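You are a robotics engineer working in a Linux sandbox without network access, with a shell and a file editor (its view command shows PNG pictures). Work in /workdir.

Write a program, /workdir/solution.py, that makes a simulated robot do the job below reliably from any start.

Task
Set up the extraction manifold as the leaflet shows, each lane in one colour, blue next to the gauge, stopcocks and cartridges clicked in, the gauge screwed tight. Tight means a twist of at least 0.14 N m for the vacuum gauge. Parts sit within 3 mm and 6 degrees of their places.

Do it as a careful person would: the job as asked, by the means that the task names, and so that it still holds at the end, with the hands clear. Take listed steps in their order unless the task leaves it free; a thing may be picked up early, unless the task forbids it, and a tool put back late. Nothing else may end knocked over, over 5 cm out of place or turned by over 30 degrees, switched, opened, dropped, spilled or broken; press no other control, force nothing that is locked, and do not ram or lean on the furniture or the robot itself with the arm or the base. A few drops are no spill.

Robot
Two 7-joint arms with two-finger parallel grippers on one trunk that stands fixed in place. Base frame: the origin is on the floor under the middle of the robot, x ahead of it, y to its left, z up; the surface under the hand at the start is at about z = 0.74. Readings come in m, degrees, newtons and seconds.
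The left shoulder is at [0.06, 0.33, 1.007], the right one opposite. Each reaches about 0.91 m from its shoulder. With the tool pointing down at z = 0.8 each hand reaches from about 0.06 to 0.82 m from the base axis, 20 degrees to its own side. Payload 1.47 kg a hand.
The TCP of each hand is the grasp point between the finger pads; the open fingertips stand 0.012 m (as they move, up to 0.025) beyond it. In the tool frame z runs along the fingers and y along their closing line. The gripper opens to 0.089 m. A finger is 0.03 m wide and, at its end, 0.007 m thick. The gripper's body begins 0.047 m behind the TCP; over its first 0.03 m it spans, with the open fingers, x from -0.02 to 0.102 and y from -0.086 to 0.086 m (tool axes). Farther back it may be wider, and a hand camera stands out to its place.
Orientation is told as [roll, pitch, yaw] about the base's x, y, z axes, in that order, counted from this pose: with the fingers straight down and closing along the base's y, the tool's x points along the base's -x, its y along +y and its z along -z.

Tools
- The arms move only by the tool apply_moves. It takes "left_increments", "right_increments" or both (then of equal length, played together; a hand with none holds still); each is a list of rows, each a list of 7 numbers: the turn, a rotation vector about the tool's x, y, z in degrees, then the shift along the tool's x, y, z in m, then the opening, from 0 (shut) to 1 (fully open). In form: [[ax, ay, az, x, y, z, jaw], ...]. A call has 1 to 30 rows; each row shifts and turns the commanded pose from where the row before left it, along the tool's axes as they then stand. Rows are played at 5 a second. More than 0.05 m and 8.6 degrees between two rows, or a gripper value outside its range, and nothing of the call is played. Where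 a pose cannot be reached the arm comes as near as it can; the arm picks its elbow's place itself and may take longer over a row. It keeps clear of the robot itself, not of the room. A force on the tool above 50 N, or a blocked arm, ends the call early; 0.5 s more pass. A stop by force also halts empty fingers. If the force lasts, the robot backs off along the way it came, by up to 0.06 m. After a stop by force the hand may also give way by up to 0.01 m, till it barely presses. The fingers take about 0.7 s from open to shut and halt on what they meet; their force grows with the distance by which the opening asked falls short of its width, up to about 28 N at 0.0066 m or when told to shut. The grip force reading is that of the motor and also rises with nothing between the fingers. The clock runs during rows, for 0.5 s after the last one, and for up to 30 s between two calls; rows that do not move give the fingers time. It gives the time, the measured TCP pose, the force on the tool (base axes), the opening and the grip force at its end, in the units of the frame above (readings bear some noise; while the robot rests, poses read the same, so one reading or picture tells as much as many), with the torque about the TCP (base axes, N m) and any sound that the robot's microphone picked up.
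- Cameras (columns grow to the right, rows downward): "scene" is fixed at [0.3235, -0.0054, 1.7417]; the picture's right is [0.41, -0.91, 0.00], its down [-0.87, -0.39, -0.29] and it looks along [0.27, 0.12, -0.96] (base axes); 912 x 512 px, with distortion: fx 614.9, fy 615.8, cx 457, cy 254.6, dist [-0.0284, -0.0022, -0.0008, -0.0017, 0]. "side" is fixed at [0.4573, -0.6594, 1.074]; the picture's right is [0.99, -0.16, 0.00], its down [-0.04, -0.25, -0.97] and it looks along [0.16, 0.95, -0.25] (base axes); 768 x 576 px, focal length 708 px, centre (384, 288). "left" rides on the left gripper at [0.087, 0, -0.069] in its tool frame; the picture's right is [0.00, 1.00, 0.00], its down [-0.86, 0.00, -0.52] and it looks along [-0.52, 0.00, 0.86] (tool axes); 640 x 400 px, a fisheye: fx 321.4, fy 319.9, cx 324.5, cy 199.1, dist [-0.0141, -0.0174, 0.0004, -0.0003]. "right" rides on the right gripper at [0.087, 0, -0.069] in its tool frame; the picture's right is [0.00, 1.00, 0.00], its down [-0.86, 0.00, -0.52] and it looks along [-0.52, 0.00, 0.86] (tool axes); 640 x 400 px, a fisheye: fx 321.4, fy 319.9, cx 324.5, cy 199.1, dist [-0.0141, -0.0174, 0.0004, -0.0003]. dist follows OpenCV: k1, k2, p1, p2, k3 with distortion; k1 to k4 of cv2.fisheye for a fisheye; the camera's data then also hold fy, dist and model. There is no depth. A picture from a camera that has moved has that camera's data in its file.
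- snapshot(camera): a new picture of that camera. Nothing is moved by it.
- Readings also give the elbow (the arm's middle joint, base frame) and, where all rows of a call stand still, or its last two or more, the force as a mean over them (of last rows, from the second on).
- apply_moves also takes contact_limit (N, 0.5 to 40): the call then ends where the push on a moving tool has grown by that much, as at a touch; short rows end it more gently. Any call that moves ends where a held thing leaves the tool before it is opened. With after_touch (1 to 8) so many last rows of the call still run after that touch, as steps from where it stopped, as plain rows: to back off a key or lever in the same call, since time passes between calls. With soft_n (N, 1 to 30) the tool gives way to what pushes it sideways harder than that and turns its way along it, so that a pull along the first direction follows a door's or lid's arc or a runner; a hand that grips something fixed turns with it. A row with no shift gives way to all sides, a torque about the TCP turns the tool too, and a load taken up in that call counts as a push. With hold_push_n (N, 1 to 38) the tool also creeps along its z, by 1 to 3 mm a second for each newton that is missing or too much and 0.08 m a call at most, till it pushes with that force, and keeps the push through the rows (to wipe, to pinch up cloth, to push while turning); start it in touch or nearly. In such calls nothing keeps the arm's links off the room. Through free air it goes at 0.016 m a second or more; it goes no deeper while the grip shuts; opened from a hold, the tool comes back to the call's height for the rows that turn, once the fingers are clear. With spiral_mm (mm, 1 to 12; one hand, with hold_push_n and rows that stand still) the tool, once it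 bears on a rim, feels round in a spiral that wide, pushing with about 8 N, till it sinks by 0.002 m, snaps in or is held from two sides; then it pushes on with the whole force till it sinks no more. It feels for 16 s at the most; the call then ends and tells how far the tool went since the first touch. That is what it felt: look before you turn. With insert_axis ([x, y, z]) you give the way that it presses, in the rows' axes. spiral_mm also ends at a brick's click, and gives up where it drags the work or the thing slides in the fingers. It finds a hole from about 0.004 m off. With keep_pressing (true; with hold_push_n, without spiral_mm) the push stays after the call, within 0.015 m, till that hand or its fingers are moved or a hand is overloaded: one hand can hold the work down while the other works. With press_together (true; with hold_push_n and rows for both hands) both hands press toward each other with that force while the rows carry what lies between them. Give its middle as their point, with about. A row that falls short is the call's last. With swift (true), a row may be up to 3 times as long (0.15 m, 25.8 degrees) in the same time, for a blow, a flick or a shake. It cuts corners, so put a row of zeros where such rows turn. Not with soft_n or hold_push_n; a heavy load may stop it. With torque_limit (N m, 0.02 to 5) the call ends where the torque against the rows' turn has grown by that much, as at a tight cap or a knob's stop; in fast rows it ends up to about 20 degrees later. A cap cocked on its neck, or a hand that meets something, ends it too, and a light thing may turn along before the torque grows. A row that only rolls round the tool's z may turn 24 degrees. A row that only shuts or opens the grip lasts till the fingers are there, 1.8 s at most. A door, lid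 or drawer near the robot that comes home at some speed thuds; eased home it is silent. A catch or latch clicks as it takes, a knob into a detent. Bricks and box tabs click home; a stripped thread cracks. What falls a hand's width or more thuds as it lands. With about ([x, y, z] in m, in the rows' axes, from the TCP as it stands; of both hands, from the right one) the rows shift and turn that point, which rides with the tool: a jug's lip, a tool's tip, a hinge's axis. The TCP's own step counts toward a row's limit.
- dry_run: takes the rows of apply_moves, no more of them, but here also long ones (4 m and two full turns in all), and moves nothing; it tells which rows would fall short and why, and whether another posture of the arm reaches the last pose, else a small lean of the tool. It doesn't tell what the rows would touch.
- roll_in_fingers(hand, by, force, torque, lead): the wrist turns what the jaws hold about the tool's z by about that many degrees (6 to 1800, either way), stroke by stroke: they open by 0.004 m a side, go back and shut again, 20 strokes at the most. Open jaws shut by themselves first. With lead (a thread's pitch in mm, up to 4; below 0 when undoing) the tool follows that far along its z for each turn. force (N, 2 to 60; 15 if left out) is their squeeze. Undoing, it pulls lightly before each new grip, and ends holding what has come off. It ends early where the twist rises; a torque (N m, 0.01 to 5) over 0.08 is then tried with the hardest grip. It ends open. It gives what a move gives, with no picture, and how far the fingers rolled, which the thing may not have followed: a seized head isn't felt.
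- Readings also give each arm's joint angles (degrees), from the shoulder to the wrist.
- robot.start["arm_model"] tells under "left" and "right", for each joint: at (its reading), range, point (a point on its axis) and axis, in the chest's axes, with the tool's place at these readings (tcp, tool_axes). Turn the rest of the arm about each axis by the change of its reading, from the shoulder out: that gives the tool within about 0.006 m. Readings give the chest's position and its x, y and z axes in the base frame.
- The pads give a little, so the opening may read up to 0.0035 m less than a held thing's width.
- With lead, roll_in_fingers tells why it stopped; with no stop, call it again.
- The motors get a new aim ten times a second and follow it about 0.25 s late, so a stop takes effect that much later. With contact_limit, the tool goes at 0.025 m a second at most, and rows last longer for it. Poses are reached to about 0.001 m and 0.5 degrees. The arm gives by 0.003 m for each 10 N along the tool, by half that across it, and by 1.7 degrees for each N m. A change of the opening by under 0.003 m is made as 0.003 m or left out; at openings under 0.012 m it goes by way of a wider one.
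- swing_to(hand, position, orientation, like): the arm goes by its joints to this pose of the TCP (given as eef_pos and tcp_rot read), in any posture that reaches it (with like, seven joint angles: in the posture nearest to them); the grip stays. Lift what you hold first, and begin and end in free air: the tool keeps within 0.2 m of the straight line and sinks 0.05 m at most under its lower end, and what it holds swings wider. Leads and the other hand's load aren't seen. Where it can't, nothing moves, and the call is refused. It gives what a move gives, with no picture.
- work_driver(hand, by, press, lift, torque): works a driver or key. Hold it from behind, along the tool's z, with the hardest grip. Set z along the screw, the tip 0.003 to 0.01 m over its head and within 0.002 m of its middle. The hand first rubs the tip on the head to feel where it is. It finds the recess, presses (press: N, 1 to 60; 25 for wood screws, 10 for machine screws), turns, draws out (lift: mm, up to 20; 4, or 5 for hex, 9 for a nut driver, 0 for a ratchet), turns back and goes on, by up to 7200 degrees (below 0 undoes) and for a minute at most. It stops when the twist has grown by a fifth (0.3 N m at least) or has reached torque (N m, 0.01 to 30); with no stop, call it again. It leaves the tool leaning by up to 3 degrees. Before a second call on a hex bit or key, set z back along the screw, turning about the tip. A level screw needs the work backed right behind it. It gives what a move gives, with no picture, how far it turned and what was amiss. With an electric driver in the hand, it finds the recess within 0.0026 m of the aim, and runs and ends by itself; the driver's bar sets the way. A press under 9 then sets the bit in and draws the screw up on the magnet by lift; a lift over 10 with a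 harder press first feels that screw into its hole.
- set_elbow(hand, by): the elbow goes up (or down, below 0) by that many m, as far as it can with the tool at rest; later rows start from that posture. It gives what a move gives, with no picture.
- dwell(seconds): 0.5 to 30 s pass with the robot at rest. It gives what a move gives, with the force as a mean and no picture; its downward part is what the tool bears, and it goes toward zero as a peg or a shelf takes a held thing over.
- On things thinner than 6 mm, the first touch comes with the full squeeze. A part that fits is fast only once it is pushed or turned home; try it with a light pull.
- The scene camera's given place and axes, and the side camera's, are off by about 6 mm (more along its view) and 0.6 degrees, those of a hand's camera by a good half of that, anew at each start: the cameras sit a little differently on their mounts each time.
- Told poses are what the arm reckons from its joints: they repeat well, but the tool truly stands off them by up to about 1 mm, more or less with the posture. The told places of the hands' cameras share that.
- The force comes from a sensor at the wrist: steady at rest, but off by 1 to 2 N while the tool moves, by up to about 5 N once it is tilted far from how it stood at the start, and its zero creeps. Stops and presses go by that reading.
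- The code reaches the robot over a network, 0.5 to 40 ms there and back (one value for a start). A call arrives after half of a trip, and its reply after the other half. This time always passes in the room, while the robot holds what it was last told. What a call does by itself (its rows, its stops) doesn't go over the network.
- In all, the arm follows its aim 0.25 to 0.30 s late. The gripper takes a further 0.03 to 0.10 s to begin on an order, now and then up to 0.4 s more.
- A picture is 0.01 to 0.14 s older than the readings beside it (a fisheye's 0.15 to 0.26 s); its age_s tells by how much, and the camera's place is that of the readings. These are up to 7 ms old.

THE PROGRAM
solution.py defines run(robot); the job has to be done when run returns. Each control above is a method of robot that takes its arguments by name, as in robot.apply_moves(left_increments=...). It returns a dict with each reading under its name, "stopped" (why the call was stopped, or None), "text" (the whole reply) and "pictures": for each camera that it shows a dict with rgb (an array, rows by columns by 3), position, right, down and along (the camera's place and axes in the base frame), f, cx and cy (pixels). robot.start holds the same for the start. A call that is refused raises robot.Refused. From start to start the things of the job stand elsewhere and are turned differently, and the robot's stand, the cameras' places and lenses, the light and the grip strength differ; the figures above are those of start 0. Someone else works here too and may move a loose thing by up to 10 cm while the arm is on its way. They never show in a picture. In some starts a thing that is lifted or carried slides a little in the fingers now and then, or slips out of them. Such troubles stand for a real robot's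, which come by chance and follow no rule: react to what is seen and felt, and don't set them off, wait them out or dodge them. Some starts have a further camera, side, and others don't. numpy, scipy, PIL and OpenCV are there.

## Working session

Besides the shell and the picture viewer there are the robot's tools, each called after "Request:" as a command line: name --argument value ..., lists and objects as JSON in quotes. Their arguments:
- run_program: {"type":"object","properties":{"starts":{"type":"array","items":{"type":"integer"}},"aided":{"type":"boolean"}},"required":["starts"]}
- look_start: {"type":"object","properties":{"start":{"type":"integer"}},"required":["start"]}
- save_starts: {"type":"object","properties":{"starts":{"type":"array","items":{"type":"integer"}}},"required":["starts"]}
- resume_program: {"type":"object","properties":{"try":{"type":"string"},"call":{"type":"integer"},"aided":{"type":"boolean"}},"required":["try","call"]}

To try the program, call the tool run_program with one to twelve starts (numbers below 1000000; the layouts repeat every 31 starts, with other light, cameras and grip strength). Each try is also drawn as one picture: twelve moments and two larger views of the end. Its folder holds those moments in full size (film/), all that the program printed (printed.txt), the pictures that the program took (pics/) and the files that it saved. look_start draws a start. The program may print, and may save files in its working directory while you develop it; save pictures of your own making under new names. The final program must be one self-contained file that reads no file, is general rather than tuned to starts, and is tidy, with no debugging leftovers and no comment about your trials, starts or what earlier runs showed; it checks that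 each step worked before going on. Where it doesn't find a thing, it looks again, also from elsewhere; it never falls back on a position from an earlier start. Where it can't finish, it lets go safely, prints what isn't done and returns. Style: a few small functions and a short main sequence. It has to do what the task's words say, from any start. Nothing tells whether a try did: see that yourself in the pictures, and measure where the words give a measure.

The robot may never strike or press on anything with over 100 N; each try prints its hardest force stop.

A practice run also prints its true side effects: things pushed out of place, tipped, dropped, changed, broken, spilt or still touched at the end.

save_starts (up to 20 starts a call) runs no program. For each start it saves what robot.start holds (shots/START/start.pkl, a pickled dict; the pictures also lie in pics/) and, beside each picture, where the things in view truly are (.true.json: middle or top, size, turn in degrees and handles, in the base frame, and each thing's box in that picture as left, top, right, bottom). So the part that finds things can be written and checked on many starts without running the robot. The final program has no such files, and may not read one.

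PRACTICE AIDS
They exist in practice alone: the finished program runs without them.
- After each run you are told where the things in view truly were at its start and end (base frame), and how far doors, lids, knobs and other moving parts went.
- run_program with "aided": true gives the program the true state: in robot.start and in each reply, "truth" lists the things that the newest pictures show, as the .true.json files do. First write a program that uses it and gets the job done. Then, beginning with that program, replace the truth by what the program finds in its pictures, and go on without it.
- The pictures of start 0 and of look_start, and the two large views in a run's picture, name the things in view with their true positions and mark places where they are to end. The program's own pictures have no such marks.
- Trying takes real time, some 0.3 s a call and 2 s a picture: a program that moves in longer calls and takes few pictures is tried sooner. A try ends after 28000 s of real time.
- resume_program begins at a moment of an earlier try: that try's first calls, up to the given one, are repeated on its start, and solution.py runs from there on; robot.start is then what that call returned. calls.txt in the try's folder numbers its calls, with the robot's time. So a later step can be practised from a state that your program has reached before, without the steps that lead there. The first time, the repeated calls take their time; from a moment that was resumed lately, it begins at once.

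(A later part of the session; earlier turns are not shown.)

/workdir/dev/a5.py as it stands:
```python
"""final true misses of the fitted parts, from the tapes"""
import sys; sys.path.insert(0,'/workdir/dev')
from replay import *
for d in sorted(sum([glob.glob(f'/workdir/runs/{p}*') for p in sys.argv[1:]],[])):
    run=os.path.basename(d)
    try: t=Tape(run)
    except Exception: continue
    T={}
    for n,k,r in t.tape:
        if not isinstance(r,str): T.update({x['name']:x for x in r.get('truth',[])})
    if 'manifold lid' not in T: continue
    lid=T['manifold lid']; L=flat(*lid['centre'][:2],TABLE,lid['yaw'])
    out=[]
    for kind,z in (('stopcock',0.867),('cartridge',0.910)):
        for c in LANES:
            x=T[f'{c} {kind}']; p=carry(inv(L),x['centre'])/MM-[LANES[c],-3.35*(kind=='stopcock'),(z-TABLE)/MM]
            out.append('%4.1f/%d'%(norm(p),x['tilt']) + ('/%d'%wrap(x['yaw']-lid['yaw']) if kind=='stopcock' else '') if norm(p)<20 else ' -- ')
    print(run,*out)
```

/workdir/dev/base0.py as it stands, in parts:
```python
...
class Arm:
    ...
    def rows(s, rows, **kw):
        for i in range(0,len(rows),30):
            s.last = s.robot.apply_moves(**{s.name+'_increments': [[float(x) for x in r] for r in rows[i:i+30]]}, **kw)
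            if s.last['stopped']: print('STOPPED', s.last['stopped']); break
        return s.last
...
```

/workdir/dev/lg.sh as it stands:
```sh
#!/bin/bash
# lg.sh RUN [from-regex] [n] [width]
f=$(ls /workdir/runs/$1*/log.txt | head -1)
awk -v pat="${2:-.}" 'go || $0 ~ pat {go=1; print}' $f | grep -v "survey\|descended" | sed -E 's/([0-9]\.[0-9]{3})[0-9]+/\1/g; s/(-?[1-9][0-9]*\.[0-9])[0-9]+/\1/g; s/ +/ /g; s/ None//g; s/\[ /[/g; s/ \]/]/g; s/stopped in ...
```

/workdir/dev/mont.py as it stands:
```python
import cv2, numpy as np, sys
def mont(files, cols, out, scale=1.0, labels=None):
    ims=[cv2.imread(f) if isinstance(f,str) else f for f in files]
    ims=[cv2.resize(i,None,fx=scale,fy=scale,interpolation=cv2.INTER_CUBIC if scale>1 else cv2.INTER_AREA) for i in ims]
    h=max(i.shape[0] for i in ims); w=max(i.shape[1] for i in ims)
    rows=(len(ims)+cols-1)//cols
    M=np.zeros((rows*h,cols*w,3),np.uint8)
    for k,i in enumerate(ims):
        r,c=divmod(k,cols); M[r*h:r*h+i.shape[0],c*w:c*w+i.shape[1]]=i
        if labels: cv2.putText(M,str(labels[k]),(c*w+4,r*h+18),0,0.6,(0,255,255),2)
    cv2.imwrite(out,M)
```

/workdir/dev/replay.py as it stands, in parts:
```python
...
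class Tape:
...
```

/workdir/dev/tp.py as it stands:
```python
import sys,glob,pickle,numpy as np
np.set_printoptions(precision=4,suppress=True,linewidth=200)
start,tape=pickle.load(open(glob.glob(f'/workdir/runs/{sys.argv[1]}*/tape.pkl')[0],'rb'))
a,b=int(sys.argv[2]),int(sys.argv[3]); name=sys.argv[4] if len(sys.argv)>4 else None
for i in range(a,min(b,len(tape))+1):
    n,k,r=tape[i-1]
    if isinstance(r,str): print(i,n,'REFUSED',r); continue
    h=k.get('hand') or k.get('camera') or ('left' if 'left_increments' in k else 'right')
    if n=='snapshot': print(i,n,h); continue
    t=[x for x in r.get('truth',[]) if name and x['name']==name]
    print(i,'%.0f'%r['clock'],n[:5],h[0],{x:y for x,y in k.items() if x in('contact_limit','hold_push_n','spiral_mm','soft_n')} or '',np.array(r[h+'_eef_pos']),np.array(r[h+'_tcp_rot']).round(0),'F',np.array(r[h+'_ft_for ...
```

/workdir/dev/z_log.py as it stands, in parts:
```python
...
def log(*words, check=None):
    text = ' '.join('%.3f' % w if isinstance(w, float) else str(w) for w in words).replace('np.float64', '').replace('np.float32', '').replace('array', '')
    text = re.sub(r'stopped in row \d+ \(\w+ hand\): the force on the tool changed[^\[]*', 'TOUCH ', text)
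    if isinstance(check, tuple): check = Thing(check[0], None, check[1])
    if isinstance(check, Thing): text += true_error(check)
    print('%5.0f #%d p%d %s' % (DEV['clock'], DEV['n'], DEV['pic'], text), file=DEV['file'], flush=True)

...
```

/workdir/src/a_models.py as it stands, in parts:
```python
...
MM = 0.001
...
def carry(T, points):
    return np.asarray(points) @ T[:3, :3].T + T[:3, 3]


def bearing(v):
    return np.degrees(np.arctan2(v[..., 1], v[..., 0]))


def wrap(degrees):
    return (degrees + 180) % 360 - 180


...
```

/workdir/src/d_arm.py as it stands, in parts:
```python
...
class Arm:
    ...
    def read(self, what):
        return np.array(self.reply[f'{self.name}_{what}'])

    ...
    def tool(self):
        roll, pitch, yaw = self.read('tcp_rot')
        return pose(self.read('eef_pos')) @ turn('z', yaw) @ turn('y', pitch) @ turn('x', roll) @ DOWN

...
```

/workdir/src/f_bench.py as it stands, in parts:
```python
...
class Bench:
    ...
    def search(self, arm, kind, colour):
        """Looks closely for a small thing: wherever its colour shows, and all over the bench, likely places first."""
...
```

Request:
run_program --starts '[158,129,130,131,132,133,134,135]' --aided true

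```text
start 158: the program ran to its end; ended at 934 s after 519 calls; force stops 0; side effects: none; picture: runs/039_start158/film.png
truly, at the start (base frame, m): manifold tank middle [0.739, 0.178, 0.795], turned -108.0 degrees; tube rack middle [0.498, 0.168, 0.778], turned -41.0 degrees; manifold lid middle [0.841, 0.392, 0.768], turned 0.0 degrees; red collection tube middle [0.708, -0.167, 0.78], turned 93.0 degrees; yellow collection tube middle [0.616, -0.172, 0.78], turned 93.0 degrees; green collection tube middle [0.754, -0.165, 0.78], turned 93.0 degrees; blue collection tube middle [0.662, -0.17, 0.78], turned 93.0 degrees; red stopcock middle [0.655, -0.09, 0.77], turned -87.0 degrees; red cartridge middle [0.66, -0.13, 0.781], turned 93.0 degrees; yellow stopcock middle [0.767, -0.049, 0.745], turned 51.0 degrees; yellow cartridge middle [0.706, -0.128, 0.781], turned 93.0 degrees; green stopcock middle [0.706, -0.054, 0.745], turned 107.0 degrees; green cartridge middle [0.614, -0.132, 0.781], turned 93.0 degrees; blue stopcock middle [0.63, 0.004, 0.745], turned -50.0 degrees; blue cartridge middle [0.791, -0.099, 0.748], turned 77.0 degrees; vacuum gauge middle [0.565, -0.134, 0.78], turned -87.0 degrees
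truly, at the end (base frame, m): manifold tank middle [0.471, -0.036, 0.795], turned -106.0 degrees; tube rack middle [0.477, -0.013, 0.788], turned -106.0 degrees; manifold lid middle [0.477, -0.014, 0.848], turned -106.0 degrees; red collection tube middle [0.497, 0.057, 0.788], turned 62.0 degrees; yellow collection tube middle [0.486, 0.021, 0.788], turned 64.0 degrees; green collection tube middle [0.467, -0.047, 0.788], turned 151.0 degrees; blue collection tube middle [0.458, -0.083, 0.788], turned 61.0 degrees; red stopcock middle [0.493, 0.057, 0.867], turned -105.0 degrees; red cartridge middle [0.498, 0.057, 0.91], turned 40.0 degrees; yellow stopcock middle [0.483, 0.021, 0.867], turned -106.0 degrees; yellow cartridge middle [0.487, 0.02, 0.91], turned 99.0 degrees; green stopcock middle [0.464, -0.047, 0.867], turned -104.0 degrees; green cartridge middle [0.468, -0.048, 0.91], turned 36.0 degrees; blue stopcock middle [0.454, -0.084, 0.867], turned -105.0 degrees; blue cartridge middle [0.458, -0.084, 0.91], turned -71.0 degrees; vacuum gauge middle [0.44, -0.145, 0.858], turned -110.0 degrees
The manifold is set up.

start 129: the program ran to its end; ended at 843 s after 470 calls; force stops 0; side effects: none; picture: runs/039_start129/film.png
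truly, at the start (base frame, m): manifold tank middle [0.702, 0.178, 0.795], turned -74.0 degrees; tube rack middle [0.504, 0.232, 0.778], turned 131.0 degrees; manifold lid middle [0.516, 0.417, 0.768], turned 8.0 degrees; red collection tube middle [0.68, -0.075, 0.78], turned 93.0 degrees; yellow collection tube middle [0.588, -0.08, 0.78], turned 93.0 degrees; green collection tube middle [0.725, -0.072, 0.78], turned 93.0 degrees; blue collection tube middle [0.634, -0.077, 0.78], turned 93.0 degrees; red stopcock middle [0.625, 0.002, 0.77], turned -87.0 degrees; red cartridge middle [0.631, -0.037, 0.781], turned 93.0 degrees; yellow stopcock middle [0.717, 0.008, 0.77], turned -87.0 degrees; yellow cartridge middle [0.677, -0.035, 0.781], turned 93.0 degrees; green stopcock middle [0.671, 0.005, 0.77], turned -87.0 degrees; green cartridge middle [0.584, -0.141, 0.748], turned -153.0 degrees; blue stopcock middle [0.579, 0.0, 0.77], turned -87.0 degrees; blue cartridge middle [0.806, -0.078, 0.748], turned -23.0 degrees; vacuum gauge middle [0.535, -0.043, 0.78], turned -87.0 degrees
truly, at the end (base frame, m): manifold tank middle [0.365, -0.012, 0.795], turned -73.0 degrees; tube rack middle [0.357, 0.009, 0.788], turned -73.0 degrees; manifold lid middle [0.358, 0.01, 0.848], turned -73.0 degrees; red collection tube middle [0.336, 0.078, 0.788], turned 81.0 degrees; yellow collection tube middle [0.347, 0.042, 0.788], turned 51.0 degrees; green collection tube middle [0.367, -0.025, 0.788], turned -176.0 degrees; blue collection tube middle [0.378, -0.061, 0.788], turned 94.0 degrees; red stopcock middle [0.334, 0.078, 0.867], turned -71.0 degrees; red cartridge middle [0.338, 0.08, 0.91], turned 152.0 degrees; yellow stopcock middle [0.344, 0.042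, 0.867], turned -73.0 degrees; yellow cartridge middle [0.348, 0.044, 0.91], turned 132.0 degrees; green stopcock middle [0.364, -0.025, 0.867], turned -72.0 degrees; green cartridge middle [0.368, -0.024, 0.91], turned 154.0 degrees; blue stopcock middle [0.375, -0.061, 0.867], turned -73.0 degrees; blue cartridge middle [0.379, -0.06, 0.91], turned -13.0 degrees; vacuum gauge middle [0.397, -0.12, 0.858], turned -91.0 degrees
The manifold is set up.

start 130: the program ran to its end; ended at 1472 s after 889 calls; force stops 0; side effects: none; picture: runs/039_start130/film.png
truly, at the start (base frame, m): manifold tank middle [0.663, 0.127, 0.795], turned -90.0 degrees; tube rack middle [0.496, 0.174, 0.778], turned 166.0 degrees; manifold lid middle [0.607, 0.328, 0.768], turned 8.0 degrees; red collection tube middle [0.688, -0.135, 0.78], turned 90.0 degrees; yellow collection tube middle [0.596, -0.135, 0.78], turned 90.0 degrees; green collection tube middle [0.734, -0.135, 0.78], turned 90.0 degrees; blue collection tube middle [0.642, -0.135, 0.78], turned 90.0 degrees; red stopcock middle [0.638, -0.055, 0.77], turned -90.0 degrees; red cartridge middle [0.554, -0.203, 0.748], turned -45.0 degrees; yellow stopcock middle [0.714, -0.017, 0.745], turned -175.0 degrees; yellow cartridge middle [0.688, -0.095, 0.781], turned 90.0 degrees; green stopcock middle [0.684, -0.055, 0.77], turned -90.0 degrees; green cartridge middle [0.596, -0.095, 0.781], turned 90.0 degrees; blue stopcock middle [0.576, -0.006, 0.746], turned 63.0 degrees; blue cartridge middle [0.773, -0.075, 0.748], turned -98.0 degrees; vacuum gauge middle [0.546, -0.095, 0.78], turned -90.0 degrees
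truly, at the end (base frame, m): manifold tank middle [0.404, -0.007, 0.795], turned -90.0 degrees; tube rack middle [0.405, 0.016, 0.788], turned -90.0 degrees; manifold lid middle [0.405, 0.017, 0.848], turned -90.0 degrees; red collection tube middle [0.404, 0.088, 0.788], turned 60.0 degrees; yellow collection tube middle [0.405, 0.05, 0.788], turned 76.0 degrees; green collection tube middle [0.406, -0.02, 0.788], turned 116.0 degrees; blue collection tube middle [0.406, -0.057, 0.788], turned 30.0 degrees; red stopcock middle [0.401, 0.09, 0.867], turned -91.0 degrees; red cartridge middle [0.404, 0.09, 0.91], turned 174.0 degrees; yellow stopcock middle [0.401, 0.052, 0.867], turned -89.0 degrees; yellow cartridge middle [0.405, 0.053, 0.91], turned 109.0 degrees; green stopcock middle [0.401, -0.018, 0.867], turned -91.0 degrees; green cartridge middle [0.405, -0.018, 0.91], turned 50.0 degrees; blue stopcock middle [0.401, -0.056, 0.867], turned -93.0 degrees; blue cartridge middle [0.405, -0.056, 0.91], turned 127.0 degrees; vacuum gauge middle [0.405, -0.12, 0.858], turned -66.0 degrees
Trouble: the fingers missed the rack.
Trouble: the yellow stopcock does not stand in its port.
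The manifold is set up.

start 131: the program ran to its end; ended at 935 s after 543 calls; force stops 0; side effects: none; picture: runs/039_start131/film.png
truly, at the start (base frame, m): manifold tank middle [0.543, 0.121, 0.795], turned 14.0 degrees; tube rack middle [0.422, -0.028, 0.778], turned 4.0 degrees; manifold lid middle [0.634, 0.295, 0.768], turned 6.0 degrees; red collection tube middle [0.688, -0.185, 0.78], turned 90.0 degrees; yellow collection tube middle [0.596, -0.185, 0.78], turned 90.0 degrees; green collection tube middle [0.734, -0.185, 0.78], turned 90.0 degrees; blue collection tube middle [0.642, -0.185, 0.78], turned 90.0 degrees; red stopcock middle [0.657, -0.066, 0.745], turned 10.0 degrees; red cartridge middle [0.642, -0.145, 0.781], turned 90.0 degrees; yellow stopcock middle [0.769, -0.091, 0.746], turned 167.0 degrees; yellow cartridge middle [0.611, -0.246, 0.748], turned -34.0 degrees; green stopcock middle [0.76, -0.062, 0.745], turned -128.0 degrees; green cartridge middle [0.596, -0.145, 0.781], turned 90.0 degrees; blue stopcock middle [0.592, -0.051, 0.745], turned -59.0 degrees; blue cartridge middle [0.737, -0.246, 0.748], turned 38.0 degrees; vacuum gauge middle [0.546, -0.145, 0.78], turned -90.0 degrees
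truly, at the end (base frame, m): manifold tank middle [0.386, -0.041, 0.795], turned 13.0 degrees; tube rack middle [0.363, -0.045, 0.788], turned 12.0 degrees; manifold lid middle [0.364, -0.046, 0.848], turned 13.0 degrees; red collection tube middle [0.292, -0.06, 0.788], turned 87.0 degrees; yellow collection tube middle [0.328, -0.052, 0.788], turned -154.0 degrees; green collection tube middle [0.397, -0.037, 0.788], turned -106.0 degrees; blue collection tube middle [0.434, -0.028, 0.788], turned 177.0 degrees; red stopcock middle [0.293, -0.065, 0.867], turned 13.0 degrees; red cartridge middle [0.293, -0.061, 0.91], turned -167.0 degrees; yellow stopcock middle [0.33, -0.057, 0.867], turned 12.0 degrees; yellow cartridge middle [0.329, -0.053, 0.91], turned -95.0 degrees; green stopcock middle [0.399, -0.042, 0.867], turned 13.0 degrees; green cartridge middle [0.398, -0.038, 0.91], turned 167.0 degrees; blue stopcock middle [0.436, -0.034, 0.867], turned 12.0 degrees; blue cartridge middle [0.435, -0.03, 0.91], turned 128.0 degrees; vacuum gauge middle [0.496, -0.016, 0.858], turned -10.0 degrees
Trouble: the seat of the green stopcock cannot be reached.
The manifold is set up.

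start 132: the program ran to its end; ended at 826 s after 477 calls; force stops 0; side effects: none; picture: runs/039_start132/film.png
truly, at the start (base frame, m): manifold tank middle [0.719, 0.148, 0.795], turned 108.0 degrees; tube rack middle [0.555, 0.212, 0.778], turned -74.0 degrees; manifold lid middle [0.705, 0.414, 0.768], turned -173.0 degrees; red collection tube middle [0.685, -0.128, 0.78], turned 86.0 degrees; yellow collection tube middle [0.593, -0.121, 0.78], turned 86.0 degrees; green collection tube middle [0.731, -0.131, 0.78], turned 86.0 degrees; blue collection tube middle [0.639, -0.125, 0.78], turned 86.0 degrees; red stopcock middle [0.641, -0.045, 0.77], turned -94.0 degrees; red cartridge middle [0.642, -0.085, 0.781], turned 86.0 degrees; yellow stopcock middle [0.784, -0.088, 0.745], turned 139.0 degrees; yellow cartridge middle [0.818, -0.14, 0.748], turned -132.0 degrees; green stopcock middle [0.687, -0.048, 0.77], turned -94.0 degrees; green cartridge middle [0.588, -0.234, 0.748], turned 74.0 degrees; blue stopcock middle [0.595, -0.041, 0.77], turned -94.0 degrees; blue cartridge middle [0.734, -0.092, 0.781], turned 86.0 degrees; vacuum gauge middle [0.546, -0.078, 0.78], turned -94.0 degrees
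truly, at the end (base frame, m): manifold tank middle [0.416, 0.118, 0.795], turned 109.0 degrees; tube rack middle [0.422, 0.096, 0.788], turned 109.0 degrees; manifold lid middle [0.423, 0.097, 0.848], turned 108.0 degrees; red collection tube middle [0.445, 0.026, 0.788], turned 29.0 degrees; yellow collection tube middle [0.433, 0.062, 0.788], turned -165.0 degrees; green collection tube middle [0.411, 0.128, 0.788], turned 135.0 degrees; blue collection tube middle [0.399, 0.165, 0.788], turned 89.0 degrees; red stopcock middle [0.449, 0.029, 0.867], turned 108.0 degrees; red cartridge middle [0.446, 0.028, 0.91], turned 63.0 degrees; yellow stopcock middle [0.437, 0.065, 0.867], turned 108.0 degrees; yellow cartridge middle [0.434, 0.064, 0.91], turned -74.0 degrees; green stopcock middle [0.415, 0.131, 0.867], turned 108.0 degrees; green cartridge middle [0.412, 0.13, 0.91], turned -31.0 degrees; blue stopcock middle [0.403, 0.167, 0.867], turned 108.0 degrees; blue cartridge middle [0.4, 0.166, 0.91], turned 101.0 degrees; vacuum gauge middle [0.38, 0.225, 0.858], turned 52.0 degrees
The manifold is set up.

start 133: the program ran to its end; ended at 929 s after 527 calls; force stops 0; side effects: none; picture: runs/039_start133/film.png
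truly, at the start (base frame, m): manifold tank middle [0.723, 0.245, 0.795], turned -97.0 degrees; tube rack middle [0.477, 0.224, 0.778], turned -148.0 degrees; manifold lid middle [0.548, 0.456, 0.768], turned -100.0 degrees; red collection tube middle [0.688, -0.035, 0.78], turned 90.0 degrees; yellow collection tube middle [0.596, -0.035, 0.78], turned 90.0 degrees; green collection tube middle [0.734, -0.035, 0.78], turned 90.0 degrees; blue collection tube middle [0.642, -0.035, 0.78], turned 90.0 degrees; red stopcock middle [0.695, -0.124, 0.751], turned -112.0 degrees; red cartridge middle [0.665, -0.127, 0.748], turned -120.0 degrees; yellow stopcock middle [0.775, 0.062, 0.745], turned 27.0 degrees; yellow cartridge middle [0.688, 0.005, 0.781], turned 90.0 degrees; green stopcock middle [0.684, 0.045, 0.77], turned -90.0 degrees; green cartridge middle [0.575, -0.103, 0.748], turned 106.0 degrees; blue stopcock middle [0.592, 0.045, 0.77], turned -90.0 degrees; blue cartridge middle [0.872, -0.101, 0.748], turned 152.0 degrees; vacuum gauge middle [0.546, 0.005, 0.78], turned -90.0 degrees
truly, at the end (base frame, m): manifold tank middle [0.43, -0.018, 0.795], turned -95.0 degrees; tube rack middle [0.432, 0.004, 0.788], turned -95.0 degrees; manifold lid middle [0.433, 0.005, 0.848], turned -95.0 degrees; red collection tube middle [0.439, 0.076, 0.788], turned 85.0 degrees; yellow collection tube middle [0.434, 0.039, 0.788], turned 25.0 degrees; green collection tube middle [0.428, -0.031, 0.788], turned 146.0 degrees; blue collection tube middle [0.425, -0.069, 0.788], turned 102.0 degrees; red stopcock middle [0.436, 0.078, 0.867], turned -95.0 degrees; red cartridge middle [0.44, 0.078, 0.91], turned -163.0 degrees; yellow stopcock middle [0.433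, 0.041, 0.867], turned -99.0 degrees; yellow cartridge middle [0.437, 0.04, 0.91], turned -120.0 degrees; green stopcock middle [0.426, -0.029, 0.867], turned -95.0 degrees; green cartridge middle [0.43, -0.03, 0.91], turned 148.0 degrees; blue stopcock middle [0.422, -0.067, 0.867], turned -94.0 degrees; blue cartridge middle [0.426, -0.068, 0.91], turned 163.0 degrees; vacuum gauge middle [0.419, -0.131, 0.858], turned -117.0 degrees
The manifold is set up.

start 134: the program ran to its end; ended at 950 s after 543 calls; force stops 0; side effects: none; picture: runs/039_start134/film.png
truly, at the start (base frame, m): manifold tank middle [0.713, 0.027, 0.795], turned -90.0 degrees; tube rack middle [0.496, 0.001, 0.778], turned -113.0 degrees; manifold lid middle [0.669, 0.307, 0.768], turned 65.0 degrees; red collection tube middle [0.738, -0.235, 0.78], turned 90.0 degrees; yellow collection tube middle [0.646, -0.235, 0.78], turned 90.0 degrees; green collection tube middle [0.784, -0.235, 0.78], turned 90.0 degrees; blue collection tube middle [0.692, -0.235, 0.78], turned 90.0 degrees; red stopcock middle [0.688, -0.155, 0.77], turned -90.0 degrees; red cartridge middle [0.598, -0.318, 0.775], turned -40.0 degrees; yellow stopcock middle [0.825, -0.128, 0.745], turned 10.0 degrees; yellow cartridge middle [0.636, -0.309, 0.748], turned 90.0 degrees; green stopcock middle [0.72, -0.121, 0.745], turned 97.0 degrees; green cartridge middle [0.646, -0.195, 0.781], turned 90.0 degrees; blue stopcock middle [0.631, -0.101, 0.745], turned 124.0 degrees; blue cartridge middle [0.779, -0.279, 0.748], turned -172.0 degrees; vacuum gauge middle [0.596, -0.195, 0.78], turned -90.0 degrees
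truly, at the end (base frame, m): manifold tank middle [0.406, -0.001, 0.795], turned -88.0 degrees; tube rack middle [0.403, 0.023, 0.788], turned -88.0 degrees; manifold lid middle [0.405, 0.021, 0.848], turned -88.0 degrees; red collection tube middle [0.401, 0.097, 0.788], turned 67.0 degrees; yellow collection tube middle [0.402, 0.059, 0.788], turned 78.0 degrees; green collection tube middle [0.404, -0.012, 0.788], turned 165.0 degrees; blue collection tube middle [0.405, -0.05, 0.788], turned 30.0 degrees; red stopcock middle [0.399, 0.094, 0.867], turned -89.0 degrees; red cartridge middle [0.403, 0.095, 0.91], turned -166.0 degrees; yellow stopcock middle [0.4, 0.056, 0.867], turned -88.0 degrees; yellow cartridge middle [0.404, 0.056, 0.91], turned -46.0 degrees; green cartridge middle [0.406, -0.013, 0.91], turned 98.0 degrees; blue stopcock middle [0.403, -0.052, 0.867], turned -88.0 degrees; blue cartridge middle [0.407, -0.052, 0.91], turned -45.0 degrees; vacuum gauge middle [0.409, -0.114, 0.858], turned -110.0 degrees; white mailer left inner wall middle [0.388, -0.681, 0.741], turned to 0.0 degrees (shut 90.0, open 0.0)
truly, parts that move: white mailer left inner wall turns from 90 (shut) to 0 (open) degrees: 0 at the start, 0 to 0 on the way, 0 at the end
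The manifold is set up.

start 135: the program ran to its end; ended at 899 s after 516 calls; force stops 0; side effects: none; picture: runs/039_start135/film.png
truly, at the start (base frame, m): manifold tank middle [0.668, 0.13, 0.795], turned -113.0 degrees; tube rack middle [0.492, 0.124, 0.778], turned 99.0 degrees; manifold lid middle [0.558, 0.393, 0.768], turned 97.0 degrees; red collection tube middle [0.688, -0.135, 0.78], turned 90.0 degrees; yellow collection tube middle [0.596, -0.135, 0.78], turned 90.0 degrees; green collection tube middle [0.734, -0.135, 0.78], turned 90.0 degrees; blue collection tube middle [0.642, -0.135, 0.78], turned 90.0 degrees; red stopcock middle [0.638, -0.055, 0.77], turned -90.0 degrees; red cartridge middle [0.607, -0.215, 0.748], turned 129.0 degrees; yellow stopcock middle [0.73, -0.028, 0.749], turned 101.0 degrees; yellow cartridge middle [0.688, -0.095, 0.781], turned 90.0 degrees; green stopcock middle [0.684, -0.055, 0.77], turned -90.0 degrees; green cartridge middle [0.596, -0.095, 0.781], turned 90.0 degrees; blue stopcock middle [0.592, -0.055, 0.77], turned -90.0 degrees; blue cartridge middle [0.793, -0.14, 0.748], turned 81.0 degrees; vacuum gauge middle [0.546, -0.095, 0.78], turned -90.0 degrees
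truly, at the end (base frame, m): manifold tank middle [0.439, -0.015, 0.795], turned -112.0 degrees; tube rack middle [0.448, 0.006, 0.788], turned -112.0 degrees; manifold lid middle [0.448, 0.006, 0.848], turned -112.0 degrees; red collection tube middle [0.474, 0.073, 0.788], turned 52.0 degrees; yellow collection tube middle [0.461, 0.038, 0.788], turned 55.0 degrees; green collection tube middle [0.435, -0.027, 0.788], turned 174.0 degrees; blue collection tube middle [0.421, -0.063, 0.788], turned -141.0 degrees; red stopcock middle [0.471, 0.075, 0.867], turned -110.0 degrees; red cartridge middle [0.475, 0.074, 0.91], turned 115.0 degrees; yellow stopcock middle [0.457, 0.04, 0.867], turned -110.0 degrees; yellow cartridge middle [0.461, 0.039, 0.91], turned 135.0 degrees; green stopcock middle [0.431, -0.025, 0.867], turned -111.0 degrees; green cartridge middle [0.436, -0.027, 0.911], turned 75.0 degrees; blue stopcock middle [0.417, -0.061, 0.867], turned -110.0 degrees; blue cartridge middle [0.421, -0.062, 0.91], turned 122.0 degrees; vacuum gauge middle [0.397, -0.12, 0.858], turned -134.0 degrees
Trouble: the left arm refused a move: it found no way there; nothing moved.
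The manifold is set up.
```

```bash
cd /workdir/dev; python3 a5.py 039 | cut -c1-150; cd ..; grep -h "trimmed" runs/039*/log.txt | sed -E 's/.*yaw (\S+)\]?.*/\1/; s/\]//' | tr '\n' ' '; echo; grep -h "gripped look" runs/039*/log.txt | awk '{printf "%.2f/%.0f ", $6, $8}'; echo; grep -h "  handle \| handle \| turn \|gripped look\|trimmed\|FITTED the [a-z]* stopcock" runs/039_start133/log.txt | cut -c1-140 | sed -n 5,14p; dev/lg.sh 039_start130 "===== the yellow stopcock" 70 150
```

```text
039_start129  1.2/0/0  1.2/0/1  0.7/0/0  1.0/0/2  0.4/0  0.6/0  0.6/1  1.4/1
039_start130  0.7/0/-3  0.7/0/-1  0.7/0/1  0.7/0/-1  0.0/0  0.0/1  1.0/1  1.0/0
039_start131  1.2/0/-1  0.6/0/0  0.7/0/-1  0.9/0/0  0.4/0  0.2/0  1.3/0  1.4/2
039_start132  0.8/0/0  0.5/0/0  0.3/0/0  0.5/0/0  0.6/1  0.3/0  0.3/0  0.6/1
039_start133  1.4/0/1  0.8/0/0  0.9/0/-4  0.0/0/0  0.7/0  0.1/0  1.0/1  0.7/0
039_start134  1.2/0/0  0.9/0/1  0.5/0/0  0.2/0/-1  0.5/0  1.0/0  0.2/0  1.2/1
039_start135  0.8/0/2  0.8/0/1  1.0/0/2  1.2/0/2  0.5/0  1.6/1  0.6/1  0.5/0
039_start158  0.8/0/1  0.3/0/2  0.6/0/0  0.9/0/1  1.1/0  0.7/1  0.5/1  1.2/1
-1.5 -0.7 -0.8 -1.9 1.3 -1.1 1.9 0.8 -1.5 0.6 0.5 -0.4 0.6 0.6 0.6 0.2 -0.1 -2.3 -0.2 -0.5 -0.2 -0.3 -0.3 0.6 -0.3 -1.3 -0.4 -1.6 -1.6 0.6 0.2 -0.9 
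0.78/-2 0.88/1 0.61/1 0.87/0 0.75/3 0.78/-0 0.37/-178 0.82/1 0.77/1 0.51/1 0.81/-0 0.66/-1 0.25/177 0.67/0 0.78/-1 0.95/0 0.94/-0 0.73/-2 0.80/0 0.84/-6 0.71/1 0.30/173 0.75/4 0.62/1 0.80/-0 0.37/175 0.79/2 0.62/2 0.87/2 0.59/2 0.75/1 0.95/-0 0.72/-3 0.65/2 0.78/4 0.78/1 
  457 #239 p39 FITTED the green stopcock [err [-1.9  0.3  0. ] yaw -0.1]
  531 #280 p44 handle 40.447 29.985 40.347 [err [ 0.4 -1.5 -1. ] yaw 1.6]
  537 #284 p44 turn 0 -119.985 0.013 [err [ 0.4 -1.5 -1. ] yaw 2.6 tilt 3]
  541 #287 p45 gripped look 0.83532226 5.726 -6.079
  542 #288 p45 trimmed -0.079 [err [-0.3 -1.1 -1. ] yaw -2.3 tilt 4]
  556 #295 p46 FITTED the yellow stopcock [err [-2.2  0.5  0. ] yaw 3.7]
  592 #321 p49 handle 269.898 271.206 269.808 [err [-1.   0.8 -1. ] yaw -1.0]
  597 #325 p49 turn 0 -1.206 0.013 [err [-1.  -0.2 -1. ] yaw -1.0 tilt 1]
  599 #328 p50 gripped look 0.7066198 -1.209 1.318
  600 #329 p50 trimmed 0.018 [err [-1.  -0.2 -1. ] yaw -0.2 tilt 1]
 509 #273 p46 ===== yellow stopcock
 509 #273 p46 awkward yellow stopcock 32.1 [err [-0.3 0. 0.9]]
 515 #277 p47 make room yellow stopcock 31.7 31.7 14 [err [-0.2 0.1 0.9]]
 535 #281 p48 hover yellow stopcock 31.7 False ((0.903), ([-0.083, 0.396, 0.]), 80) [err [-0.3 0.4 0.9]]
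 535 #281 p48 plan right 31.3 aside 0.032 [-0.1 0.9 0.3] [-0. 0.3 -0.9]
 542 #284 p48 gripped yellow stopcock 0.020 0.020 0.032
 544 #285 p48 lifted 0.013 [err [-0.7 1.3 -1.1] tilt 79]
 552 #288 p48 put down [-0.056 0.66 0.9] [err [1.5 0. -1.2] tilt 80]
 558 #293 p49 hover yellow stopcock 2.4 False ((0.942), ([-3.6, -1.0, 0.]), 280) [err [-4.1 -2.3 -4.1]]
 558 #293 p49 plan left 6.8 direct 0.032 [1. 0. -0.] [-0. -0. -1.]
 568 #299 p50 hover yellow stopcock 6.8 False ((0.953), ([0.605, -0.182, 0.]), 280) [err [-3.5 -2.5 -4.1]]
 568 #299 p50 plan left 1.5 direct 0.032 [1. 0. -0.] [-0. -0. -1.]
 575 #302 p50 gripped yellow stopcock 0.013 0.020 0.032
 577 #303 p50 lifted 0.013 [err [-1.2 -0.9 -0.4] tilt 91]
 582 #307 p51 measure stopcock 3 3 3 [0.037 1.6 -0.083] [err [1. -1.2 -0.1] yaw -0.1]
 590 #313 p51 lower [0.429 -0.114 5.0] TOUCH [0.1 0.9 0.9] [err [-0.5 0.4 -0.9] yaw 172.8 tilt 1]
 592 #314 p51 lower [0.429 -0.114 5.0] TOUCH [0.2 1. 0.7] [err [-0.6 0.4 -0.9] yaw 172.8 tilt 1]
 596 #315 p51 text: ['left tool went since first touch: [0.002, 0.000, -0.007]', 'SANK']
 596 #315 p51 lower [3.5 0.586 -2.0] SANK [0.4 0.7 0.8] [err [-0.5 0. -1.8] yaw 172.9 tilt 1]
 607 #323 p52 inspect yellow stopcock 0.496 0.007 1.0 0.011 [-0.71 0.327 0.] [err [-18.7 -15.1 7.] yaw -168.1]
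 607 #323 p52 handle 145.0 240.2 144.7 [err [-23.5 -16.2 7.] yaw -72.8]
 616 #329 p53 inspect yellow stopcock 0.546 0.008 1.0 0.011 [-0.876 -0.47 0.] [err [-24.5 -16.9 7.] yaw -68.4]
 616 #329 p53 handle 244.7 143.1 259.7 [err [-19.5 -15.7 7.] yaw -170.0]
 620 #333 p54 inspect yellow stopcock 0.485 0.007 0.999 0.011 [0.177 -0.726 0.] [err [-21.3 -22.4 7.] yaw 46.6]
 620 #333 p54 handle 359.7 130.8 -0.465 [err [-18.8 -16.9 7.] yaw 177.7]
 625 #337 p55 inspect yellow stopcock 0.530 0.007 1.0 0.012 [0.412 0.942 0.] [err [-17.6 -17.6 7.] yaw 146.4]
 625 #337 p55 handle 99.5 273.7 99.2 [err [-24.2 -18.3 7.] yaw -39.4]
 630 #341 p56 inspect yellow stopcock 0.532 0.007 1.1 0.013 [-0.477 0.336 0.] [err [-22.5 -14.6 7.] yaw -113.9]
 630 #341 p56 TROUBLE yellow stopcock does not stand in its port 
 630 #341 p56 ===== yellow stopcock
 645 #350 p58 inspect yellow stopcock 0.577 0.008 1.1 0.013 [-0.52 3.5 0.] [err [-22.8 -14.7 7.] yaw -112.8]
 648 #353 p59 hover yellow stopcock 5.0 False
 658 #360 p61 search [0.693 -0.098 0.793] yellow cartridge 0.78
 661 #363 p62 search [0.65 -0.08 0.762] yellow cartridge 0.94
 666 #366 p63 search [0.427 0.069 0.856] yellow cartridge 0.94
 669 #369 p64 search [0.65 -0.22 0.762] yellow cartridge 0.94
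 671 #372 p65 search [0.51 -0.08 0.762] yellow cartridge 0.94
 675 #375 p66 search [0.79 -0.08 0.762] yellow cartridge 0.76
 679 #378 p67 search [0.65 0.06 0.762] yellow cartridge 0.76
 682 #381 p68 search [0.51 -0.22 0.762] yellow cartridge 0.76
 685 #384 p69 search [0.79 -0.22 0.762] yellow cartridge 0.76
 689 #387 p70 search [0.51 0.06 0.762] yellow cartridge 0.76
 698 #393 p71 search [0.79 0.06 0.762] yellow cartridge 0.76
 706 #398 p72 search [0.65 -0.36 0.762] yellow cartridge 0.76
 710 #401 p73 search [0.37 -0.08 0.85] yellow cartridge 0.76
 714 #404 p74 search [0.65 0.2 0.762] yellow cartridge 0.76
 718 #407 p75 search [0.79 -0.36 0.762] yellow cartridge 0.76
 722 #410 p76 search [0.37 0.06 0.85] yellow cartridge 0.76 yellow stopcock 0.86 [err [-3.6 3.6 -4.1]]
 722 #410 p76 make room yellow stopcock 30.9 30.9 17 [err [-3.6 3.6 -4.1]]
 735 #413 p77 hover yellow stopcock 30.9 False ((0.625), ([-69.5, -32.3, -110.]), 280) [err [-69. -33.5 -114.1]]
 735 #413 p77 make room yellow stopcock inf inf 17 [err [-69. -33.5 -114.1]]
 735 #413 p77 awkward yellow stopcock inf [err [-69. -33.5 -114.1]]
 764 #426 p80 search [0.693 -0.098 0.793] yellow cartridge 0.78
 767 #429 p81 search [0.65 -0.08 0.762] yellow cartridge 0.94
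 772 #432 p82 search [0.427 0.069 0.856] yellow cartridge 0.94
 777 #435 p83 search [0.65 -0.22 0.762] yellow cartridge 0.94
 780 #438 p84 search [0.51 -0.08 0.762] yellow cartridge 0.94
 783 #441 p85 search [0.79 -0.08 0.762] yellow cartridge 0.78
 787 #444 p86 search [0.65 0.06 0.762] yellow cartridge 0.78
 792 #447 p87 search [0.51 -0.22 0.762] yellow cartridge 0.78
 795 #450 p88 search [0.79 -0.22 0.762] yellow cartridge 0.78
 798 #453 p89 search [0.51 0.06 0.762] yellow cartridge 0.78
 806 #459 p90 search [0.79 0.06 0.762] yellow cartridge 0.78
 813 #464 p91 search [0.65 -0.36 0.762] yellow cartridge 0.78
 817 #467 p92 search [0.37 -0.08 0.85] yellow cartridge 0.78
 821 #470 p93 search [0.65 0.2 0.762] yellow cartridge 0.78
 824 #473 p94 search [0.79 -0.36 0.762] yellow cartridge 0.78
 828 #476 p95 search [0.37 0.06 0.85] yellow cartridge 0.78 yellow stopcock 0.86 [err [-3. 3.1 -4.1]]
 828 #476 p95 make room yellow stopcock 29.9 29.9 17 [err [-3. 3.1 -4.1]]
 836 #479 p96 hover yellow stopcock 29.9 False ((0.633), ([-66.1, -28.3, -110.]), 280) [err [-64.9 -30.1 -114.1]]
```

```bash
cd /workdir/dev; python3 tp.py 039_start130 308 320 "yellow stopcock" | cut -c1-200; python3 tp.py 039_start130 310 318 "manifold lid" | awk '{print $1, $(NF-4),$(NF-3),$(NF-2),$(NF-1),$NF}'; python3 tp.py 037_start114 404 413 "blue stopcock" | cut -c1-200;  python3 tp.py 037_start114 406 411 "manifold lid" | awk '{print $1, $(NF-4),$(NF-3),$(NF-2),$(NF-1),$NF}'
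```

```text
308 584 swing l  [0.4333 0.0495 0.933 ] [-4. 14. 11.] F [ 0.7  0.9 -0.4] w 0.0129 28.4   ([0.437, 0.049, 0.917], -76.0, 77)
309 585 swing l  [0.3957 0.0587 0.923 ] [-12.  69.  32.] F [ 0.3  1.1 -0.3] w 0.0129 27.4   ([0.389, 0.05, 0.911], -40.0, 22)
310 586 swing l  [0.4158 0.0652 0.9115] [21. 90. 76.] F [ 0.   1.  -0.3] w 0.0126 27.6   ([0.408, 0.053, 0.904], -28.0, 1)
311 587 apply l  [0.4159 0.0657 0.9114] [20. 90. 75.] F [0.1 1.  0.1] w 0.0126 27.6   ([0.408, 0.054, 0.904], -28.0, 1)
312 588 apply l {'contact_limit': 4} [0.4153 0.0663 0.8896] [-76.  90. -22.] F [0.2 1.1 0.2] w 0.0126 27.4   ([0.407, 0.054, 0.882], -28.0, 1)
313 590 apply l {'contact_limit': 4} [0.4162 0.0658 0.881 ] [-76.  90. -21.] F [0.1 0.9 0.9] w 0.0126 27.5 stopped in row   ([0.408, 0.053, 0.873], -28.0, 1)
314 592 apply l {'contact_limit': 9} [0.4162 0.0658 0.881 ] [-70.  90. -15.] F [0.2 1.  0.7] w 0.0126 27.5 stopped in row   ([0.408, 0.053, 0.873], -28.0, 1)
315 596 apply l {'hold_push_n': 8, 'spiral_mm': 2.5} [0.4193 0.0665 0.8739] [-169.   90. -115.] F [0.4 0.7 0.8] w 0.0126 27.7 stopped in row   ([0.411, 0.054, 0.867], -28.0, 1)
316 597 apply l  [0.4193 0.0665 0.8739] [-169.   90. -114.] F [0.1 0.8 0.2] w 0.0204 0.0   ([0.425, 0.069, 0.86], -47.0, 90)
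317 599 apply l  [0.4195 0.0664 0.9175] [-168.   90. -113.] F [0.3 1.  0. ] w 0.0204 0.1   ([0.425, 0.069, 0.86], -47.0, 90)
318 600 swing l  [0.388  0.0598 0.9302] [ 61.  43. 114.] F [ 0.4  0.6 -0.1] w 0.0204 0.1   ([0.425, 0.069, 0.86], -47.0, 90)
319 602 swing l  [0.3719 0.0709 0.913 ] [ 39. -15. 138.] F [ 0.4  0.4 -0.2] w 0.0204 0.1   ([0.425, 0.069, 0.86], -47.0, 90)
320 605 swing l  [0.3929 0.0688 0.939 ] [   1.  -14. -161.] F [ 0.7  0.5 -0.4] w 0.0204 0.1   ([0.425, 0.069, 0.86], -47.0, 90)
310 ([0.405, 0.016, 0.848], -90.0, 0)
311 ([0.405, 0.016, 0.848], -90.0, 0)
312 ([0.405, 0.016, 0.848], -90.0, 0)
313 ([0.405, 0.016, 0.848], -90.0, 0)
314 ([0.405, 0.016, 0.848], -90.0, 0)
315 ([0.404, 0.016, 0.848], -89.0, 0)
316 ([0.404, 0.016, 0.848], -89.0, 0)
317 ([0.404, 0.016, 0.848], -89.0, 0)
318 ([0.404, 0.016, 0.848], -89.0, 0)
404 783 swing r  [ 0.4336 -0.0708  0.9033] [-133.   90. -146.] F [-0.3  0.3 -2. ] w 0.0125 28.0   ([0.416, -0.068, 0.893], -91.0, 0)
405 784 apply r  [ 0.4335 -0.0709  0.9031] [-124.   90. -138.] F [ 0.   0.1 -1.7] w 0.0125 28.1   ([0.416, -0.068, 0.893], -91.0, 0)
406 785 apply r {'contact_limit': 4} [ 0.4338 -0.0713  0.8901] [-123.   90. -136.] F [-0.4 -0.1 -1.7] w 0.0125 27.7   ([0.416, -0.068, 0.88], -91.0, 0)
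407 787 apply r {'contact_limit': 4} [ 0.4337 -0.0712  0.8837] [-126.   90. -139.] F [ 0.  -0.1 -1.1] w 0.0125 27.4 stopped in row   ([0.416, -0.068, 0.874], -91.0, 0)
408 788 apply r {'contact_limit': 9} [ 0.4337 -0.0712  0.8837] [-125.   90. -138.] F [-0.1  0.3 -1.1] w 0.0125 28.3 stopped in row   ([0.416, -0.068, 0.874], -91.0, 0)
409 792 apply r {'hold_push_n': 8, 'spiral_mm': 2.5} [ 0.434  -0.0742  0.8766] [-174.   89.  173.] F [-0.1  0.2 -1.5] w 0.0125 28.1 stopped in row   ([0.416, -0.071, 0.867], -91.0, 0)
410 794 apply r  [ 0.434  -0.0741  0.8766] [-173.   89.  174.] F [-0.3 -0.1 -1.7] w 0.0264 0.0   ([0.417, -0.076, 0.865], -90.0, 19)
411 795 apply r  [ 0.4337 -0.074   0.9175] [-173.   89.  174.] F [-0.3  0.3 -1.9] w 0.0264 0.0   ([0.412, -0.085, 0.855], -12.0, 90)
412 797 swing r  [ 0.4256 -0.0444  0.9498] [-66.  26. -92.] F [-0.4 -0.7 -1.1] w 0.0264 0.0   ([0.412, -0.085, 0.855], -12.0, 90)
413 800 swing r  [ 0.4181 -0.0427  0.9407] [ -21.  -35. -155.] F [-0.7 -0.8 -0.5] w 0.0264 0.1   ([0.412, -0.085, 0.855], -12.0, 90)
406 ([0.42, 0.01, 0.848], -94.0, 0)
407 ([0.42, 0.01, 0.848], -94.0, 0)
408 ([0.42, 0.01, 0.848], -94.0, 0)
409 ([0.42, 0.011, 0.848], -94.0, 0)
410 ([0.42, 0.011, 0.848], -94.0, 0)
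411 ([0.42, 0.011, 0.848], -94.0, 0)
```

```bash
cd /workdir/dev; cat > s1.py <<'E'
from replay import *
out=[]
for d in sorted(sum([glob.glob(f'/workdir/runs/{p}*') for p in ('027','028','029','030','031','033','036','037','038','039')],[])):
    run=os.path.basename(d)
    try: t=Tape(run)
    except Exception: continue
    L=open(d+'/log.txt').read().splitlines()
    for i,line in enumerate(L):
        if (m:=re.search(r'#(\d+) p\d+ gripped the (\w+) stopcock (\S+) (\S+) (\S+)',line)):
            n=int(m[1]); plan=[l for l in L[max(i-4,0):i] if ' plan ' in l][-1]; side=plan.split(' plan ')[1].split()[0]; aside='aside' in plan
            a=Arm(t,side); rows=[]; T={}
            for nm,k,r in t.tape[:n-2-t.base]:
                if not isinstance(r,str): T.update({x['name']:x for x in r.get('truth',[])})
            s0=T[m[2]+' stopcock']
            if s0['tilt']<45: continue
            for j,(nm,k,r) in enumerate(t.tape[n-1-t.base:n+16-t.base]):
                if isinstance(r,str): continue
                T.update({x['name']:x for x in r.get('truth',[])})
                if nm=='snapshot': continue
                a.reply=r
                if a.read('finger_force')<15 or a.read('grip_width')<0.005 or 'contact_limit' in k and j>3 and len(rows)>3 and rows[-1][3]: break
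                s=T[m[2]+' stopcock']; rows.append((float(a.read('grip_width')),carry(inv(a.tool),s['centre'])/MM,wrap(s['yaw']-90-bearing(a.tool[:3,2])) if s['tilt']<20 else None,'contact_limit' in k,n+j))
            if not rows: continue
            out.append((run,n,m[2],aside,float(m[4]),rows))
            w=[r[0] for r in rows]
            if float(m[4])<0.0165 or min(w)<0.0185: print(run,n,'aside' if aside else 'direct',m[4],'z0',s0['centre'][2],np.round([w[0],w[min(1,len(w)-1)],w[-1]],4)*1000,rows[-1][1].round(0),rows[-1][2] and round(rows[-1][2]))
print(len(out),sum(not o[3] for o in out))
R=np.array([[o[5][-1][0]*1000,*o[5][-1][1],o[5][-1][2]] for o in out if not o[3] and o[5][-1][0]>0.0185 and o[5][-1][2] is not None]); print(len(R)); print(np.round(np.percentile(np.abs(R),[0,5,25,50,75,95,100],axis=0),1))
pickle.dump(out,open('/tmp/s1.pkl','wb'))
E
python3 s1.py
```

```text
029_start77 440 aside 0.020 z0 0.748 [12.9 12.9 12.9] [-11.  -2.  26.] None
030_start81 356 aside 0.013 z0 0.745 [20.5 20.5 20.5] [-1. -0. 20.] None
030_start85 360 direct 0.020 z0 0.75 [12.8 12.8 12.8] [-8.  1. 15.] -172
030_start86 383 direct 0.020 z0 0.75 [12.8 12.8 12.8] [-8. -1. 15.] 170
031_start79 645 direct 0.020 z0 0.772 [12.8 12.8 12.8] [-9.  1. 16.] None
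031_start80 405 aside 0.013 z0 0.745 [12.9 12.9 12.9] [-4. -4. 27.] None
031_start80 497 direct 0.020 z0 0.745 [20.1 20.1 12. ] [ 9. -1. 29.] -22
031_start80 531 aside 0.013 z0 0.745 [23.7 23.7 23.7] [14.  0. 19.] None
031_start80 615 direct 0.020 z0 0.75 [12.9 12.9 12.9] [-9. -0. 14.] 175
033_start104 282 direct 0.020 z0 0.749 [12.8 12.8 12.8] [-8.  1. 16.] -169
033_start111 372 aside 0.013 z0 0.745 [16.1 16.1 16.1] [ 3.  2. 21.] None
033_start97 332 aside 0.020 z0 0.746 [12.8 12.8 12.8] [-18.  -3.  24.] None
036_start100 325 aside 0.020 z0 0.745 [12.8 12.8 12.8] [ 8. -3. 28.] None
036_start100 337 direct 0.020 z0 0.745 [16.3 16.3 16.3] [ 8. -1. 22.] -54
036_start102 478 aside 0.013 z0 0.751 [28.3 28.3 28.3] [-12.   4.  15.] None
036_start109 413 aside 0.013 z0 0.745 [20.5 20.5 20.5] [-17.  -1.  19.] None
037_start114 329 aside 0.013 z0 0.748 [12.9 12.9 12.9] [-2.  0. 14.] None
037_start114 347 direct 0.020 z0 0.75 [12.9 12.9 12.9] [-10.  -1.  15.] 167
037_start114 396 direct 0.020 z0 0.745 [20.5 20.5 12.5] [-10.  -1.  18.] 12
037_start115 254 aside 0.020 z0 0.745 [12.7 12.7 12.7] [-3.  3. 26.] None
037_start116 298 direct 0.020 z0 0.75 [12.9 12.9 12.9] [-8.  1. 17.] -169
037_start117 371 direct 0.013 z0 0.75 [12.9 12.9 12.9] [ 9.  2. 15.] 169
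037_start119 320 aside 0.013 z0 0.745 [12.9 12.9 12.9] [-1.  3. 28.] None
038_start128 373 aside 0.020 z0 0.746 [12.9 12.9 12.9] [-20.  -2.  26.] None
039_start130 284 aside 0.020 z0 0.745 [20.4 12.9 12.9] [-14.   1.  15.] None
039_start130 302 direct 0.020 z0 0.75 [12.9 12.9 12.6] [-8. -0. 15.] 7
039_start130 614 aside 0.013 z0 0.86 [9.2 9.2 9.2] [-27.   1.  16.] None
039_start131 209 aside 0.020 z0 0.745 [19.6 19.6  9.2] [ 6. -4. 34.] None
039_start132 245 aside 0.013 z0 0.745 [20.4 20.4 20.4] [-15.  -0.  19.] None
039_start134 228 direct 0.020 z0 0.745 [20.1 20.1 12.9] [-9. -1. 23.] 17
039_start135 294 direct 0.020 z0 0.749 [12.8 12.8 12.8] [ 9.  0. 14.] 171
187 129
99
[[18.7  7.3  0.  18.2 55.8]
 [19.6  7.7  0.  18.7 64.5]
 [20.   8.6  0.2 19.3 67.9]
 [20.1  8.9  0.3 19.6 69.7]
 [20.4  9.4  0.5 19.8 74.5]
 [20.5 10.4  0.8 20.6 78.5]
 [20.5 13.   1.1 21.  85.1]]
```

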